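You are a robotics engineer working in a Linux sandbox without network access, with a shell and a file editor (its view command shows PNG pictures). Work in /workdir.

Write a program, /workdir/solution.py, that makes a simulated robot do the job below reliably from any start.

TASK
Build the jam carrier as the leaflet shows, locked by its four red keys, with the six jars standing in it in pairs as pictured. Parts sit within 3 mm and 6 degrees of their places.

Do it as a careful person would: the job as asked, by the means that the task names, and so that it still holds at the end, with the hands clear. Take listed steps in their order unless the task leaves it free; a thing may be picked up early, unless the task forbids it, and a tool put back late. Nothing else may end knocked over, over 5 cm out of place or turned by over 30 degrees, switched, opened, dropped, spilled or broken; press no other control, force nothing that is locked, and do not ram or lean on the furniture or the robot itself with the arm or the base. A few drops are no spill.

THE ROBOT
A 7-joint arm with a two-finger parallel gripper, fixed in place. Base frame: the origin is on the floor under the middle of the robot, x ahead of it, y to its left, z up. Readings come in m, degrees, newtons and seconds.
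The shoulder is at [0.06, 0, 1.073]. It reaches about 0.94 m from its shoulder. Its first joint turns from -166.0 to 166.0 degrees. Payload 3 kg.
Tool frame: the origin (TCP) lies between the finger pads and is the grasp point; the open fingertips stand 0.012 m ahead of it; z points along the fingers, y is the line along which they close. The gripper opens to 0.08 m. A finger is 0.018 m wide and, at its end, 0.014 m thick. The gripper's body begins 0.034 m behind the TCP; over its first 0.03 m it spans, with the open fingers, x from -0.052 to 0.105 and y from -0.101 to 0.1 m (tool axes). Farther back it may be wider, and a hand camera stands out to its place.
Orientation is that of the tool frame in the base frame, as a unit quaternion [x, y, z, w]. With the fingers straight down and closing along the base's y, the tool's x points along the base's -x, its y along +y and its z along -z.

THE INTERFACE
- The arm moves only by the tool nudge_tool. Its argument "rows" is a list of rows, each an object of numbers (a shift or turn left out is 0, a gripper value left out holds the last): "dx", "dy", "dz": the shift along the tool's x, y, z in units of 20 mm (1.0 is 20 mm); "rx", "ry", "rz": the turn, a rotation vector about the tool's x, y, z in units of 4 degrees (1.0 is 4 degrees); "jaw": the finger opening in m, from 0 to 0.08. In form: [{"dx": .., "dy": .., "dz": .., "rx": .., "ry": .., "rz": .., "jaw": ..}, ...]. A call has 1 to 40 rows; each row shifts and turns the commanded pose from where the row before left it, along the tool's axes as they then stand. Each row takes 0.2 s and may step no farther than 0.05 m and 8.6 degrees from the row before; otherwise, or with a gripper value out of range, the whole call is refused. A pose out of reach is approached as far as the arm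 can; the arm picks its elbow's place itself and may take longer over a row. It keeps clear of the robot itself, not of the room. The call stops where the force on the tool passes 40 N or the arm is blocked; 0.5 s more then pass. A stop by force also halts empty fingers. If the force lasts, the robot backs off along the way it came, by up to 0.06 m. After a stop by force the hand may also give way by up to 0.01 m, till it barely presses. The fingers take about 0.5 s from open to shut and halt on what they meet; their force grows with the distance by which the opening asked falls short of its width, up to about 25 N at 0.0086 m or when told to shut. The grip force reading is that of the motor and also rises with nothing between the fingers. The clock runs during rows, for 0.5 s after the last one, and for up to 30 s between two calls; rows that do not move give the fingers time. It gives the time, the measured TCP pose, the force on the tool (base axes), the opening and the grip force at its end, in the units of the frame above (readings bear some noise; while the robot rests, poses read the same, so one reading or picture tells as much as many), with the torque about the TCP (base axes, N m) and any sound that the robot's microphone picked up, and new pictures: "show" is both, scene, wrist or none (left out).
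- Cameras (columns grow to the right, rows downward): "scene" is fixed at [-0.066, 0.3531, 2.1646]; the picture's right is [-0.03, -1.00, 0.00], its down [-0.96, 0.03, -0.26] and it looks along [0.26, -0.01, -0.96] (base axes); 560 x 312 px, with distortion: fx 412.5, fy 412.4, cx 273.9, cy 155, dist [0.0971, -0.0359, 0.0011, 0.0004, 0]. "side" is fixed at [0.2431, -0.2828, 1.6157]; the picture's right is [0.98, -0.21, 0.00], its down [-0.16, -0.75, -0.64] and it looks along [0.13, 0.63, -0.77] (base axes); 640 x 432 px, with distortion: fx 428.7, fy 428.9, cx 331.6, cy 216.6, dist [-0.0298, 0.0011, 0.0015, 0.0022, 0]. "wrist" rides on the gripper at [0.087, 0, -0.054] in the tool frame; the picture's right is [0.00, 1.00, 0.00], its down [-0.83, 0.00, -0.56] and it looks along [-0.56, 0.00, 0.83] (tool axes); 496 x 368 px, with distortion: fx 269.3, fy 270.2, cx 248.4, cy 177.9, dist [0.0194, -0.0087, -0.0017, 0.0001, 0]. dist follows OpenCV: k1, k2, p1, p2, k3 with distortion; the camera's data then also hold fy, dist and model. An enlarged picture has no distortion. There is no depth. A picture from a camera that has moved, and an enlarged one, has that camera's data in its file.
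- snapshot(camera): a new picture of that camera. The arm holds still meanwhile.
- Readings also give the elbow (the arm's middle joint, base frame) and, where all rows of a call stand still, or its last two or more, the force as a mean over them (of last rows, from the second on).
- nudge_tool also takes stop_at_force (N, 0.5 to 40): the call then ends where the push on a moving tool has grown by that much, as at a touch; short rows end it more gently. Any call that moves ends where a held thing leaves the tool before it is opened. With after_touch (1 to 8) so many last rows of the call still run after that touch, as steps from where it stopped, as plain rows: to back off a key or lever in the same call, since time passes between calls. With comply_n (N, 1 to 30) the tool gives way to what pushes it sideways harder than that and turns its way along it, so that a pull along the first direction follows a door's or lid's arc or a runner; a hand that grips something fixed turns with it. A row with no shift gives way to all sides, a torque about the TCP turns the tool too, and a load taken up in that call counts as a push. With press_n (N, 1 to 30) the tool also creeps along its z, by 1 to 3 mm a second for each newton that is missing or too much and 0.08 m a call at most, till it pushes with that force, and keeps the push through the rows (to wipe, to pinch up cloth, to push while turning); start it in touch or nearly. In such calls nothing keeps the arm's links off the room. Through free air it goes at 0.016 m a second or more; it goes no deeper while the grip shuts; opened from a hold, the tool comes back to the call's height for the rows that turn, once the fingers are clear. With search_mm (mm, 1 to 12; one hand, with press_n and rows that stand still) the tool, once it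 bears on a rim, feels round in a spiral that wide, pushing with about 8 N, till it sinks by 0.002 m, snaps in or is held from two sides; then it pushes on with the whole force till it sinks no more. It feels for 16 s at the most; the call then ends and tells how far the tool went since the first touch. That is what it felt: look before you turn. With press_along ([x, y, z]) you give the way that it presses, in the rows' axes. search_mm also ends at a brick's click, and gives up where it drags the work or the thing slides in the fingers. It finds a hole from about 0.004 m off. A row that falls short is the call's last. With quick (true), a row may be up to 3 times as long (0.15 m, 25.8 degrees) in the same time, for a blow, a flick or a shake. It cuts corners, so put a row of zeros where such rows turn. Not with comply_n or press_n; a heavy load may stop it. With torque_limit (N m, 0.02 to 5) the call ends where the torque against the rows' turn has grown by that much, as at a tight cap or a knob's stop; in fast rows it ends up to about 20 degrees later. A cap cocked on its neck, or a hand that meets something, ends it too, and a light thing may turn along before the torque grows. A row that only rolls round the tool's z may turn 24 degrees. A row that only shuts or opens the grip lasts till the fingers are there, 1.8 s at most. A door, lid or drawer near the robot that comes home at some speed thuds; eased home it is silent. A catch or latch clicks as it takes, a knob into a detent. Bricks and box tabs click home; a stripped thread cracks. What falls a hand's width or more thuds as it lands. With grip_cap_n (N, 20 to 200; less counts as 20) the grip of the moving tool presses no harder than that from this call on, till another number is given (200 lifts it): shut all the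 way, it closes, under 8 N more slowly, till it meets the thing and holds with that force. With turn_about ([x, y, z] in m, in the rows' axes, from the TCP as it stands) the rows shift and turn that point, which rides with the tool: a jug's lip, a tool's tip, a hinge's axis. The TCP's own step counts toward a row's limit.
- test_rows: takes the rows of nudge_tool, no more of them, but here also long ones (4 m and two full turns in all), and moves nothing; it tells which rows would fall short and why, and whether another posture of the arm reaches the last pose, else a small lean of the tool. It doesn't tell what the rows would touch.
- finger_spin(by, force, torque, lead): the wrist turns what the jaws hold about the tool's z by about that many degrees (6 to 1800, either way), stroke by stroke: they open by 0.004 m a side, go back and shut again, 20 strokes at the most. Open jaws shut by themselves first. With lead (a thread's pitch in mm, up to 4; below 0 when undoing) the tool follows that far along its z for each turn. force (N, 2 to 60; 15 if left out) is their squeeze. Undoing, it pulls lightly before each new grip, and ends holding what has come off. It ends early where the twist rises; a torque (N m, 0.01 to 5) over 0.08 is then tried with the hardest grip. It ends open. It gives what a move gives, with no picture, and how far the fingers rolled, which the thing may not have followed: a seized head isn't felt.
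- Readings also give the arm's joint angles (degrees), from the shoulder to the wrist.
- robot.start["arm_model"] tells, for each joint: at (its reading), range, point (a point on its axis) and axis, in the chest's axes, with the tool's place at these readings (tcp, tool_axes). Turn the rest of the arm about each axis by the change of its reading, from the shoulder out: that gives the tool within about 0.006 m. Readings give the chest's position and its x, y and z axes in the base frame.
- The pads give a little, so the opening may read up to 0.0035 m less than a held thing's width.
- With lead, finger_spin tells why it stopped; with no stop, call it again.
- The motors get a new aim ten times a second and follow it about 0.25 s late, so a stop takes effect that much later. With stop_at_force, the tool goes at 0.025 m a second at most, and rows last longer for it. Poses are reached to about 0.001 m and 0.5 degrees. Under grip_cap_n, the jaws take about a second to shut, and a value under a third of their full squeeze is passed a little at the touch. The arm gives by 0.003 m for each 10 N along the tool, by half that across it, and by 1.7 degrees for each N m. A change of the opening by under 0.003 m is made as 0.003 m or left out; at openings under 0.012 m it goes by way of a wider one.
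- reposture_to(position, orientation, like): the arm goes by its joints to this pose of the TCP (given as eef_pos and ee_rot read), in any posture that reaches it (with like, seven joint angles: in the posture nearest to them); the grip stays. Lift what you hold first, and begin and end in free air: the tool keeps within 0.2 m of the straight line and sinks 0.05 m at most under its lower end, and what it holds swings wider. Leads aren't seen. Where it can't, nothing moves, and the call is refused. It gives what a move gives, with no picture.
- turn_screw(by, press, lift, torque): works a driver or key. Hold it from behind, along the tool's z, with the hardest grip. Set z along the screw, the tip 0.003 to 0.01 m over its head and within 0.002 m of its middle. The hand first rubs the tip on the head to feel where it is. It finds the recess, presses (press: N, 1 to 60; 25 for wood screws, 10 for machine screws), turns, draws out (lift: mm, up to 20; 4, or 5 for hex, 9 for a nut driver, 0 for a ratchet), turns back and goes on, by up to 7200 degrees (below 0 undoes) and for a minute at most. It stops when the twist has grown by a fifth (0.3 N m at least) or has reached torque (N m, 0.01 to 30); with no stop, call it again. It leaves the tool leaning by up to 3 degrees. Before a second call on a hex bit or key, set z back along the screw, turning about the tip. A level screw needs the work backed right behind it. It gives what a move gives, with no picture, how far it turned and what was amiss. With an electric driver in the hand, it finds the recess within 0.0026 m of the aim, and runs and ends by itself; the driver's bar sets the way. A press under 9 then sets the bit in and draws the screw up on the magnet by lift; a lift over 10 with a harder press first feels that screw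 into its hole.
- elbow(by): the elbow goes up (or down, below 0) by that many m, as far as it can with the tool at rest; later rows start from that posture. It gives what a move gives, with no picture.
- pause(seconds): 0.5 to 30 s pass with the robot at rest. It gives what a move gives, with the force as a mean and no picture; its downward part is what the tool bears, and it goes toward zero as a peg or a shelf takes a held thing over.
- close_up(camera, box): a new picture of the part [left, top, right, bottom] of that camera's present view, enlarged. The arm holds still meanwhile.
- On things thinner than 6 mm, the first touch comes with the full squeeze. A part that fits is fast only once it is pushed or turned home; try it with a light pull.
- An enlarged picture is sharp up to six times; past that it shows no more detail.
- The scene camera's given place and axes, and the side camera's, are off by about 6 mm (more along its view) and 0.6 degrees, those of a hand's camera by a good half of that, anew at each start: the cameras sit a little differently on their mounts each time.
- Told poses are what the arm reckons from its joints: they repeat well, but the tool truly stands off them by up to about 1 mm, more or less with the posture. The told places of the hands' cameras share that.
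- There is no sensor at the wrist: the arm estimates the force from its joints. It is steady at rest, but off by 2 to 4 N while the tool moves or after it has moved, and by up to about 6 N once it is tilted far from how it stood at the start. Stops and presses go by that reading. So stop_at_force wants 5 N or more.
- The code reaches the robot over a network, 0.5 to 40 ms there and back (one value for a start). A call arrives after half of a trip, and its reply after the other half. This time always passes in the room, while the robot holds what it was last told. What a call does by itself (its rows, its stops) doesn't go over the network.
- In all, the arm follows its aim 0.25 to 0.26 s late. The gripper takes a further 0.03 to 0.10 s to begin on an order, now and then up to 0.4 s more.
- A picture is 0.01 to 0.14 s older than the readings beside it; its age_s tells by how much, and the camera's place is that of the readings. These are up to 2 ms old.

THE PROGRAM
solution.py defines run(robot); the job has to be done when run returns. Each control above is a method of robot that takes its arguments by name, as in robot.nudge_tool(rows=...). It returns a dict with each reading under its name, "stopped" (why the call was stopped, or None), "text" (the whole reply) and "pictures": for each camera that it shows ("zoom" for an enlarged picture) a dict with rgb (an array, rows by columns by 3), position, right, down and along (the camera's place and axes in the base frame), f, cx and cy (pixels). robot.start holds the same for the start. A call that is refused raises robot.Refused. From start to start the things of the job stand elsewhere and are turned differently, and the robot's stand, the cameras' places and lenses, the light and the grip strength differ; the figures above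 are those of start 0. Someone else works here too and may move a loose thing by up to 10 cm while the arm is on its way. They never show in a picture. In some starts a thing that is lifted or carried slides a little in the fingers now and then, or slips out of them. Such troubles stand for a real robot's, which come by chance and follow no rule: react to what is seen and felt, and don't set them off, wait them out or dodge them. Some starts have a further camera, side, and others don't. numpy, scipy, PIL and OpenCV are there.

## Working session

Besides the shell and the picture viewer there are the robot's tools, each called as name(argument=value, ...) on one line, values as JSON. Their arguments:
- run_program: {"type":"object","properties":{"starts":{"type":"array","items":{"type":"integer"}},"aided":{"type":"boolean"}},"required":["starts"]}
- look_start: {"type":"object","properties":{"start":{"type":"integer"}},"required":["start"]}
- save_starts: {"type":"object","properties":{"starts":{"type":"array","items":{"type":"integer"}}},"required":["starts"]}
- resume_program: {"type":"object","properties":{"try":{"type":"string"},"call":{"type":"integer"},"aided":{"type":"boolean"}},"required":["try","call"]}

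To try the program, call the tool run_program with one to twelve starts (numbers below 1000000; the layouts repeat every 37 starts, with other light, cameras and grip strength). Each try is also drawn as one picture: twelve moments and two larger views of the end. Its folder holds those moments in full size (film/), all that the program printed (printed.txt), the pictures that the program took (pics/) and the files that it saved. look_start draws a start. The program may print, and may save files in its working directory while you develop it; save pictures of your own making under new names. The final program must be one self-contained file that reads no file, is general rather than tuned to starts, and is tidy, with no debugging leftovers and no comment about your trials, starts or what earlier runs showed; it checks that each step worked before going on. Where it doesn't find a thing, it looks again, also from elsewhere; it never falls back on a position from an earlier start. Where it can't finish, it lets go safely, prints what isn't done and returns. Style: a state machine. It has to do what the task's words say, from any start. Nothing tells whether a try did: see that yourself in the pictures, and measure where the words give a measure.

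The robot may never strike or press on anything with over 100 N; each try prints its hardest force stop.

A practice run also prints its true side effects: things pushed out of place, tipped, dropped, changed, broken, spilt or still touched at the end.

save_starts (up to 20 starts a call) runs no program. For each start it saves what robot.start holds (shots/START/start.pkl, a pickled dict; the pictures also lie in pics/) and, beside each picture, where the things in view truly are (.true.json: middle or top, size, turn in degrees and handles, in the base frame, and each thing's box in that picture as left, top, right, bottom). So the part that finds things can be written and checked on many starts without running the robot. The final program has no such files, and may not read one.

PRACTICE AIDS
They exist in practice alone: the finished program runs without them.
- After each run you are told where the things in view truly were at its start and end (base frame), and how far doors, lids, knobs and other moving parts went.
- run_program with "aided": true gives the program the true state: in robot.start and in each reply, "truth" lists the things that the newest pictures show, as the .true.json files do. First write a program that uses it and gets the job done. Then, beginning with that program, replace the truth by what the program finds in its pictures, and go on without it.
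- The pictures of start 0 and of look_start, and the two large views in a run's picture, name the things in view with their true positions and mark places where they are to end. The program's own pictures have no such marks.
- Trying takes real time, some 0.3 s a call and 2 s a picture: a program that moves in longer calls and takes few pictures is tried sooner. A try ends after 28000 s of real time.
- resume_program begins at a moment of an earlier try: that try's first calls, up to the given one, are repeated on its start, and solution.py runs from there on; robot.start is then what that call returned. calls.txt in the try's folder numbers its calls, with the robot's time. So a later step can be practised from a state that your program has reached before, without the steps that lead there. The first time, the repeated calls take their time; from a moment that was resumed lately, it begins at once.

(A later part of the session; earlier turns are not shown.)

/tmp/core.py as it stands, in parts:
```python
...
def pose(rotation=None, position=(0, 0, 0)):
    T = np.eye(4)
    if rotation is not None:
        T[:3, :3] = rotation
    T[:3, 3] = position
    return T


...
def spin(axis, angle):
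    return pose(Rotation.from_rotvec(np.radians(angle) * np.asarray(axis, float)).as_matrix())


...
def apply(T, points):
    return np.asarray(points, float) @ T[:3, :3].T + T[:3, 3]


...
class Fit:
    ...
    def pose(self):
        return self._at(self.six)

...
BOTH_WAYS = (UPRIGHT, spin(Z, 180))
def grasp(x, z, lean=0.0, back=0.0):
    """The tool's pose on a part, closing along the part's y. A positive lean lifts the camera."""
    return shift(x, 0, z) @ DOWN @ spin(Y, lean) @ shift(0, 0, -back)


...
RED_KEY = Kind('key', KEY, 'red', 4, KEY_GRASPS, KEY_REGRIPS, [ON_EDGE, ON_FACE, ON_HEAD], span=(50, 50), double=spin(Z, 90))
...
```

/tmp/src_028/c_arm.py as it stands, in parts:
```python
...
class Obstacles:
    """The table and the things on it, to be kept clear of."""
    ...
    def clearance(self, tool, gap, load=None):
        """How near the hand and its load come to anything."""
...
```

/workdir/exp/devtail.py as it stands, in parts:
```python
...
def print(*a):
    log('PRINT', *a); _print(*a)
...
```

```bash
cd /workdir && sed -n 98,121p src/c_arm.py; cat > /tmp/k3.py <<'E'
import sys; sys.path.insert(0,'/workdir/tools')
from st import *
kind=RED_KEY; bare=Obstacles([],0)
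pad=np.array([(x,0,z) for x in np.arange(-8.5,9) for z in np.arange(-5,9.5)])
def area(h,turn):
    p=apply(h,pad); u=p[:,0] if turn==0 else p[:,1]; z=p[:,2]
    head=(abs(u)<7)&(z>21)&(z<37); shaft=(abs(u)<3.5)&(z>1)&(z<=21)&(turn==90)
    return (head|shaft).sum()
def cl(rest,h): return max(bare.clearance(rest@t@h,26) for t in BOTH_WAYS)
print('present')
for h in kind.grasps+kind.regrips:
    c=[cl(r,h.pose) for r in kind.rests]; turn=0 if abs(h.pose[1,1])>0.9 else 90
    if sum(x>0.9 for x in c)>1: print('%.1f'%h.cost,h.width,np.round(c,1),area(h.pose,turn),h.pose[:3,3].round(1),h.pose[:3,2].round(2))
for turn,lying in ((0,1),(90,2)):
  for a,name in ((3,'head'),(0,'up')):
    res=[]
    for lean in range(-178,181,4):
        for x in np.arange(-16,16.1,1):
            for z in np.arange(0,46,2):
                h=spin(Z,turn)@grasp(x,z,lean); A=area(h,turn)
                if A<30: continue
                c=min(cl(kind.rests[a],h),9)
                if c>1: c=min(c,cl(kind.rests[lying],h))
                if c>1: res.append((round(c,1),A,x,z,lean))
    for amin in (30,45,60,80):
        for sign in (1,-1):
            r=[x for x in res if x[1]>=amin and x[4]*sign>0]
            print(turn,name,amin,[tuple(float(v) for v in x) for x in sorted(r,reverse=True)[:2]])
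E
OMP_NUM_THREADS=1 python /tmp/k3.py
```

```text
              block(-52, -28, -19, 19, -87, -45), block(-45, 45, -45, 45, -240, -102), block(-35, 35, -95, 0, -175, -110),
              block(-12, 12, 0, 102, -118, -102), (CAMERA @ shift(0, 0, -6), np.array([14.0, 14.0, 16.0])),
              (shift(56, 0, -79) @ spin(Y, -22), np.array([38.0, 8.0, 8.0]))]
    for turn in (spin(Z, 0), spin(Z, 180)):
        for x, y0, y1, z0, z1 in ((9, 0, 14, -7, 12), (10.5, 6, 21, -16, -7), (10.5, 11, 27, -34, -16)):
            frame, half = block(-x, x, gap / 2 + y0, gap / 2 + y1, z0, z1)
            blocks.append((turn @ frame, half))
    return np.array([frame for frame, _ in blocks]), np.array([half for _, half in blocks])


def blocks_of(gap, load):
    """The hand as boxes, with one more for a load that is given as its shape and its pose in the hand."""
    frames, halves = hand_blocks(round(gap))
    if load is None:
        return frames, halves
    shape, within = load
    return np.vstack([frames, [within @ shift(*shape.middle)]]), np.vstack([halves, (shape.high - shape.low) / 2])


def box_distance(points, half):
    d = np.abs(points) - half
    return np.linalg.norm(d.clip(0), axis=-1) + d.max(-1).clip(None, 0)


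present
0.5 16 [   5.6    1.3  -94.  -210.7] 66 [-8.  0. 38.] [ 0.66  0.   -0.75]
0.5 16 [  10.6    3.5  -94.  -216.8] 47 [-10.   0.  38.] [ 0.62  0.   -0.79]
1.0 16 [   4.     3.8  -94.  -208.5] 41 [-10.5   0.   38. ] [ 0.67  0.   -0.74]
2.0 16 [  10.5    3.1  -94.  -154. ] 90 [10.  0. 33.] [-0.87  0.   -0.5 ]
1.5 16 [   5.6  -94.     1.3 -210.7] 66 [-0. -8. 38.] [ 0.    0.66 -0.75]
1.5 16 [  10.6  -94.     3.5 -216.8] 47 [ -0. -10.  38.] [ 0.    0.62 -0.79]
2.0 16 [   4.   -94.     3.8 -208.5] 41 [ -0.  -10.5  38. ] [ 0.    0.67 -0.74]
3.0 16 [  10.5  -94.     3.1 -154. ] 90 [ 0. 10. 33.] [-0.   -0.87 -0.5 ]
3.0 16 [-144.4  -94.     2.7    5.2] 53 [-0.  -9.5  8. ] [0.   0.88 0.47]
4.0 16 [-211.8  -94.     3.1    5.3] 50 [0.  9.5 7. ] [-0.  -0.6  0.8]
7.0 16 [   7.5    1.1  -94.  -213. ] 68 [-7.7  0.  38.2] [ 0.64  0.   -0.77]
6.2 16 [  11.     0.9  -94.  -154.5] 119 [ 7.8  0.  33.5] [-0.87  0.   -0.5 ]
7.0 16 [  12.5    3.5  -94.  -156. ] 66 [10.4  0.  35. ] [-0.87  0.   -0.5 ]
7.0 16 [   7.5  -94.     1.1 -213. ] 68 [-0.  -7.7 38.2] [ 0.    0.64 -0.77]
6.2 16 [  11.   -94.     0.9 -154.5] 119 [ 0.   7.8 33.5] [-0.   -0.87 -0.5 ]
7.0 16 [  12.5  -94.     3.5 -156. ] 66 [ 0.  10.4 35. ] [-0.   -0.87 -0.5 ]
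0 head 30 []
0 head 30 []
0 head 45 []
0 head 45 []
0 head 60 []
0 head 60 []
0 head 80 []
0 head 80 []
0 up 30 [(7.2, 35.0, 14.0, 32.0, 62.0), (6.2, 49.0, 13.0, 32.0, 62.0)]
0 up 30 [(6.6, 33.0, -14.0, 34.0, -38.0), (6.5, 44.0, -13.0, 34.0, -38.0)]
0 up 45 [(6.2, 49.0, 13.0, 32.0, 62.0), (5.2, 69.0, 12.0, 30.0, 62.0)]
0 up 45 [(5.5, 54.0, -12.0, 34.0, -38.0), (5.5, 45.0, -12.0, 36.0, -38.0)]
0 up 60 [(5.2, 69.0, 12.0, 30.0, 62.0), (5.2, 64.0, 12.0, 32.0, 62.0)]
0 up 60 [(4.6, 61.0, -12.0, 32.0, -38.0), (4.5, 74.0, -11.0, 32.0, -38.0)]
0 up 80 [(4.2, 84.0, 11.0, 30.0, 62.0), (4.2, 81.0, 11.0, 32.0, 62.0)]
0 up 80 [(3.5, 89.0, -10.0, 32.0, -38.0), (2.6, 97.0, -10.0, 30.0, -38.0)]
90 head 30 [(4.5, 31.0, 11.0, 6.0, 142.0), (4.5, 30.0, 11.0, 4.0, 142.0)]
90 head 30 [(4.2, 31.0, -11.0, 8.0, -118.0), (3.4, 30.0, -10.0, 4.0, -114.0)]
90 head 45 [(2.5, 56.0, 9.0, 8.0, 142.0), (2.5, 54.0, 9.0, 6.0, 142.0)]
90 head 45 [(3.2, 47.0, -10.0, 10.0, -118.0), (3.2, 45.0, -10.0, 8.0, -118.0)]
90 head 60 [(1.5, 71.0, 8.0, 8.0, 142.0), (1.5, 66.0, 8.0, 6.0, 142.0)]
90 head 60 [(2.2, 63.0, -9.0, 10.0, -118.0), (2.2, 61.0, -9.0, 8.0, -118.0)]
90 head 80 []
90 head 80 [(1.2, 88.0, -8.0, 12.0, -118.0), (1.2, 80.0, -8.0, 10.0, -118.0)]
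90 up 30 [(7.2, 35.0, 14.0, 32.0, 62.0), (6.2, 49.0, 13.0, 32.0, 62.0)]
90 up 30 [(6.6, 33.0, -14.0, 34.0, -38.0), (6.5, 44.0, -13.0, 34.0, -38.0)]
90 up 45 [(6.2, 49.0, 13.0, 32.0, 62.0), (5.2, 69.0, 12.0, 30.0, 62.0)]
90 up 45 [(5.5, 54.0, -12.0, 34.0, -38.0), (5.5, 45.0, -12.0, 36.0, -38.0)]
90 up 60 [(5.2, 69.0, 12.0, 30.0, 62.0), (5.2, 64.0, 12.0, 32.0, 62.0)]
90 up 60 [(4.6, 61.0, -12.0, 32.0, -38.0), (4.5, 74.0, -11.0, 32.0, -38.0)]
90 up 80 [(4.2, 84.0, 11.0, 30.0, 62.0), (4.2, 81.0, 11.0, 32.0, 62.0)]
90 up 80 [(3.5, 89.0, -10.0, 32.0, -38.0), (2.6, 97.0, -10.0, 30.0, -38.0)]
```

```bash
cd /workdir && awk '/call 28[0-9] /{f=1} f' runs/029_start47/log.txt | sed 's/ cpu .*q \[/ q [/' | cut -c1-175 | head -95
```

```text
== grip side call 287 t 452.4 q [66. 36. 17. 110. -18. 36. -39.]
move grip True err [-0.1 0.1 -0.3] ang 0.12 F [1.7 1.4 0.4] gap 22.0
closed 8.0 F [-2.2 -0.8 0.7]
== lift side call 289 t 455.1 q [67. 39. 16. 109. -19. 34. -39.]
STOP nudge_tool stopped in row 6: the held thing left the tool; the commanded pose is now the measured one | clock: 456.6 eef_pos: [0.135, 0.6183, 0.8137] ee_rot: [0.92, -0.39
move lift False err [-0.4 0.1 -7.2] ang 0.10 F [0.5 1.5 -0.3] gap 0.0 part-seat [390.3 -105.8 11.6 -0. 0.1 -24.4]
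TROUBLE the side is not in the fingers call 290 pic 91
== recover side call 290 t 456.6 q [66. 36. 18. 110. -18. 36. -39.]
move back_off True err [0.1 0. 0.1] ang 0.11 F [0.2 0.5 -0.2] gap 13.0
== search side call 293 t 460.4 q [63. 25. 22. 110. -13. 47. -42.]
fit measure SIDE [92, 93, 94] six [0.1 -0. -0.1 -0. 0. -0.] sup 0.01 n 25
fit measure SIDE [92, 93, 94] six [1.1 -0.2 -1.2 0. -0.1 -0.1] sup 0.02 n 28
fit measure SIDE [92, 93, 94] six [-0.2 -1.3 -0.4 -0.5 0.3 -0.] sup 0.03 n 20
FOUND side [92, 93, 94] (array([114.3, 641.8, 784.2]), 'up', array([0., -0., 1.]))
FOUND side [95, 96] (array([117.2, 637.3, 788.]), 'up', array([-0., 0., -1.]))
fit see_carrier group [97, 98] six [0.2 0.4 0.4 0.1 0.1 -0.2] sup 0.74 n 659
== choose left 13 call 308 t 514.9 q [45. 4. -3. 128. 0. 49. -47.]
== locate side call 308 t 514.9 q [45. 4. -3. 128. 0. 49. -47.]
fit sight SIDE [100] six [0.5 -1.9 -1. -0. 0.1 0.2] sup 0.80 n 169
fit sight SIDE [100] six [-0.1 -1.8 -0.8 0. -0.1 0.2] sup 0.81 n 167
fit sight SIDE [100, 101] six [3.8 -0.5 -4.7 0. -1. 0.] sup 0.62 n 325
fit sight SIDE [100, 101] six [2.2 -0.4 -3.8 -0.2 -0.2 -0.1] sup 0.65 n 313
== grip side call 314 t 528.4 q [60. 33. 22. 119. 17. 18. -73.]
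move grip True err [-0. -0.1 -0.3] ang 0.18 F [-0.9 1.7 1.2] gap 22.5
closed 7.3 F [0.1 -1.8 1.4]
== lift side call 316 t 531.1 q [60. 36. 22. 119. 17. 15. -74.]
move lift True err [0.1 0.7 0.5] ang 0.15 F [-1.5 1.1 0.8] gap 7.3
== carry side call 317 t 533.0 q [60. 32. 22. 120. 17. 18. -73.]
fit see_held SIDE [102] six [0.7 -0.1 4.2 -0.3 -2.7 0.1] sup 0.57 n 167
fit see_held SIDE [102] six [2.8 -0.1 10.5 -0.4 0.6 0.2] sup 0.76 n 150
== bring side call 318 t 533.0 q [60. 32. 22. 120. 17. 18. -73.]
== slot_in side call 321 t 539.1 q [99. 65. -2. 46. -42. 124. -44.]
fit see_held SIDE [103] six [-0.3 -0. 0.2 -0.3 -0. -0.1] sup 0.77 n 151
fit sight SIDE_RACK [103] six [0.7 3.2 0.2 0.1 -0.1 0.6] sup 0.72 n 131
fit see_held SIDE [104] six [-0. 0.1 -0.1 -0.2 -0.1 -0.1] sup 0.77 n 151
fit sight SIDE_RACK [103, 104] six [0.1 0.2 0.1 0.2 -0. -0.] sup 0.70 n 276
move go True err [-0.4 -0. -0.] ang 0.34 F [1.6 -1.3 -1.3] gap 7.3
move go True err [-0.6 0.5 -1.1] ang 0.28 F [1.7 -1.3 -0.8] gap 7.3
move push True err [-0.4 -1. 0.1] ang 0.28 F [1.2 -1.4 1.2] gap 7.3
fit see_held SIDE [105] six [-0.2 -0. 0.2 -0.1 0.1 -0.2] sup 0.78 n 151
expect 1.1 of 6.0 [-0.7 -0.8 -0.2 0.3 0.2 0.2]
move go True err [-0.1 -0. -0.6] ang 0.25 F [1.3 -2.4 0.5] gap 7.3
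== release side call 331 t 557.3 q [99. 66. -2. 50. -42. 120. -38.]
move go False err [-1.3 1.2 -25.6] ang 0.23 F [1.3 -1.6 -3.5] gap 18.2
TROUBLE the hand did not get through: None call 334 pic 105
== recover side call 334 t 562.7 q [113. 86. -58. 26. 3. 125. -56.]
move back_off True err [-0.3 0.1 0.1] ang 0.00 F [2.5 -2.5 -2.7] gap 18.2
fit see_carrier group [106, 107] six [0.1 -0.3 0.6 0. 0.1 0.1] sup 0.74 n 661
== choose left 13 call 345 t 577.5 q [49. 4. -7. 127. 1. 49. -48.]
== locate side call 345 t 577.5 q [49. 4. -7. 127. 1. 49. -48.]
fit sight SIDE [109] six [-2.6 5. -2.2 -2.5 -0.4 -1.8] sup 0.85 n 175
fit sight SIDE [109] six [-1.7 4.5 -1.9 -2.5 -0.2 -0.6] sup 0.85 n 182
fit sight SIDE [109, 110] six [0.9 0.3 -1.2 0.2 -0.2 0.1] sup 0.60 n 347
fit sight SIDE [109, 110] six [1.1 0.3 -0.9 0.2 -0.3 0.1] sup 0.59 n 351
== grip side call 353 t 585.7 q [64. 30. 3. 123. 103. 64. -154.]
move grip True err [0.1 -0.1 -0.1] ang 0.38 F [-1.4 0.9 1.3] gap 22.0
closed 8.0 F [0. -2. 1.4]
== lift side call 355 t 588.4 q [63. 33. 3. 121. 104. 64. -155.]
move lift True err [-0. 0.2 0.2] ang 0.29 F [-1.6 1.4 0.1] gap 8.0 part-seat [360.8 -96.9 128.8 -20.4 -87.1 -19.5]
== carry side call 356 t 590.3 q [63. 28. 4. 124. 102. 63. -152.]
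fit see_held SIDE [111] six [0.1 -0.1 -0.2 -0. -0.8 -0.] sup 0.83 n 175
== bring side call 357 t 590.3 q [63. 28. 4. 124. 102. 63. -152.]
== hang_side side call 367 t 601.6 q [46. 14. 2. 130. -28. 34. -87.]
fit see_held SIDE [112] six [0.3 0. -0.9 0. -0. -0.] sup 0.79 n 175
fit see_carrier group [112] six [0. -0.1 0. -0.1 -0.1 -0.] sup 0.70 n 375
fit see_held SIDE [113] six [0.1 0. -0.5 0. -0.1 0.] sup 0.80 n 175
fit see_carrier group [113] six [-0. 0.3 0. 0.2 -0.2 0.2] sup 0.80 n 337
fit see_held SIDE [114] six [0. 0. -0.1 0. -0.5 -0.] sup 0.80 n 175
fit see_carrier group [114] six [-0.1 -0.4 0.2 0.1 -0.1 -0.] sup 0.82 n 221
move go True err [-0.1 0.6 -0.3] ang 0.05 F [-0.5 0.2 0.6] gap 8.0 part-seat [-0.1 0.6 23.7 -0. -0. -0.]
move go True err [-0.6 -0.6 2.] ang 0.18 F [0.1 -0.8 5.2] gap 8.0 part-seat [-0.7 -0.7 20.5 -0.1 0.1 0.1]
STOP nudge_tool stopped in row 3: the force on the tool changed by as much as was asked; the commanded pose now lies on the row's line, as far along as the tool got | clock: 6
move push False err [-0.5 -0.5 20.4] ang 0.12 F [0.6 1.3 1.3] gap 8.0 part-seat [-0.5 -0.4 20.4 0.1 0. -0.1]
fit see_held SIDE [115] six [0.1 -0. -0.4 -0. 0. 0.] sup 0.81 n 175
fit see_carrier group [115] six [-0.3 -0.6 -0.5 0. -0.2 -0.] sup 0.88 n 198
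expect 21.7 of 4.0 [-0.2 0.1 21.6 0.2 0.1 -0.1]
TROUBLE the side does not go in call 376 pic 115
== recover side call 376 t 613.2 q [47. 25. -0. 128. -36. 26. -80.]
move back_off True err [-0.1 1. 0.6] ang 0.11 F [-1.1 0.2 -1.2] gap 8.0 part-seat [-0.2 1.1 47.2 0.1 0. -0.]
== put_away side call 378 t 616.3 q [44. 11. 4. 130. -28. 37. -88.]
== bring side call 378 t 616.3 q [44. 11. 4. 130. -28. 37. -88.]
== slot_in side call 381 t 621.6 q [74. 41. 15. 96. -26. 59. -31.]
fit see_held SIDE [116] six [0.1 0. -0.4 -0. 0.2 0.1] sup 0.83 n 175
fit sight SIDE_RACK [116] six [0. 2. 0.4 0.1 0.1 -0.3] sup 0.52 n 340
fit see_held SIDE [117] six [-0. 0. 0.1 0. -0.1 -0.1] sup 0.83 n 175
fit sight SIDE_RACK [116, 117] six [-0. 0. 0.1 -0.1 0.1 0.] sup 0.49 n 764
move go True err [-0.2 1.1 0.1] ang 0.24 F [-0.3 -0.1 1.1] gap 8.0
move go True err [-1.2 1.4 0.] ang 0.35 F [1.2 1.6 0.8] gap 8.0
move push True err [-1.2 1.3 -0.4] ang 0.24 F [0.1 0.8 1.] gap 8.0
fit see_held SIDE [118] six [0. 0. -0.1 0. 0. -0.] sup 0.89 n 173
expect 2.0 of 6.0 [-1.2 1.4 -0.3 0.2 0.1 0.]
move go True err [-2. 1. -0.5] ang 0.00 F [0.2 0.3 0.7] gap 8.0
== release side call 391 t 642.8 q [74. 46. 14. 95. -28. 55. -30.]
== verify side call 395 t 646.0 q [73. 36. 17. 96. -24. 64. -33.]
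fit sight SIDE [119] six [0. 0.8 -0.6 -0. -0. -0.] sup 0.91 n 181
```

```bash
cd /workdir && OMP_NUM_THREADS=1 python tools/show.py runs/029_start47 92r 95r 96r 99 100 101 113 114 115 c3
```

```text
(no output)
```

View /workdir/pics/m.png

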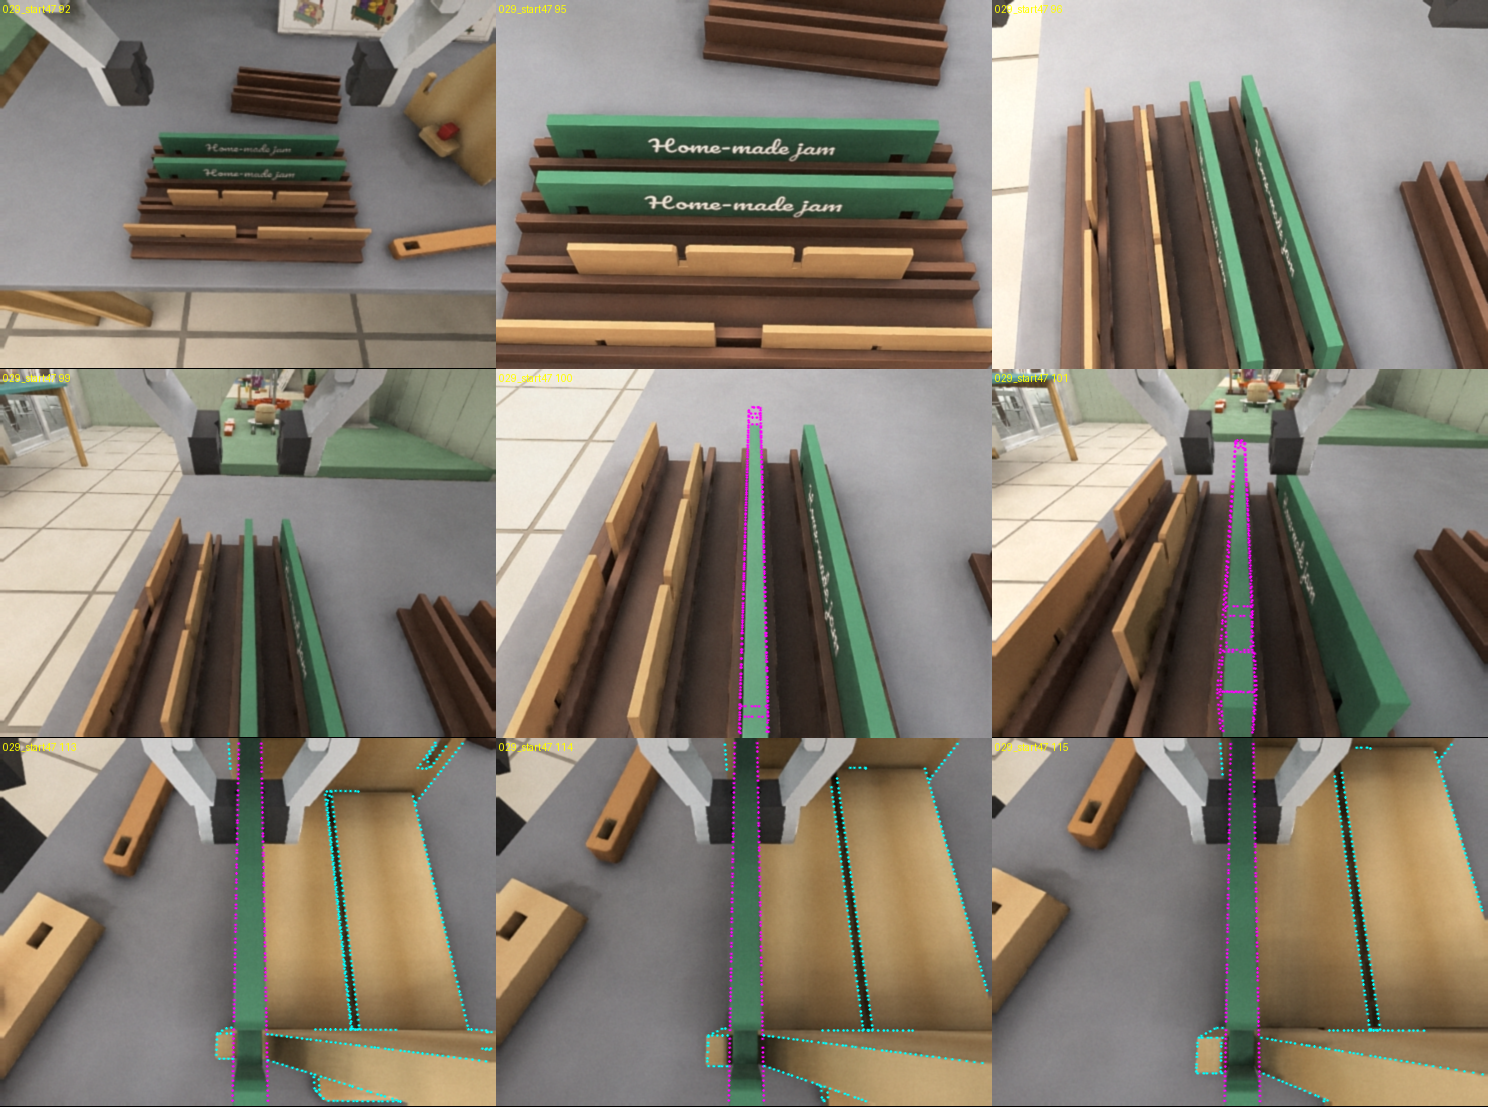

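```bash
cd /workdir && wc -l src/*.py && ls runs | tail -12
```

```text
   292 src/a_geometry.py
   385 src/b_vision.py
   279 src/c_arm.py
   256 src/d_world.py
   499 src/e_plan.py
   740 src/f_job.py
  2451 total
028_start13
028_start17
028_start3
028_start6
028_start9
029_start38
029_start39
029_start41
029_start42
029_start44
029_start45
029_start47
```

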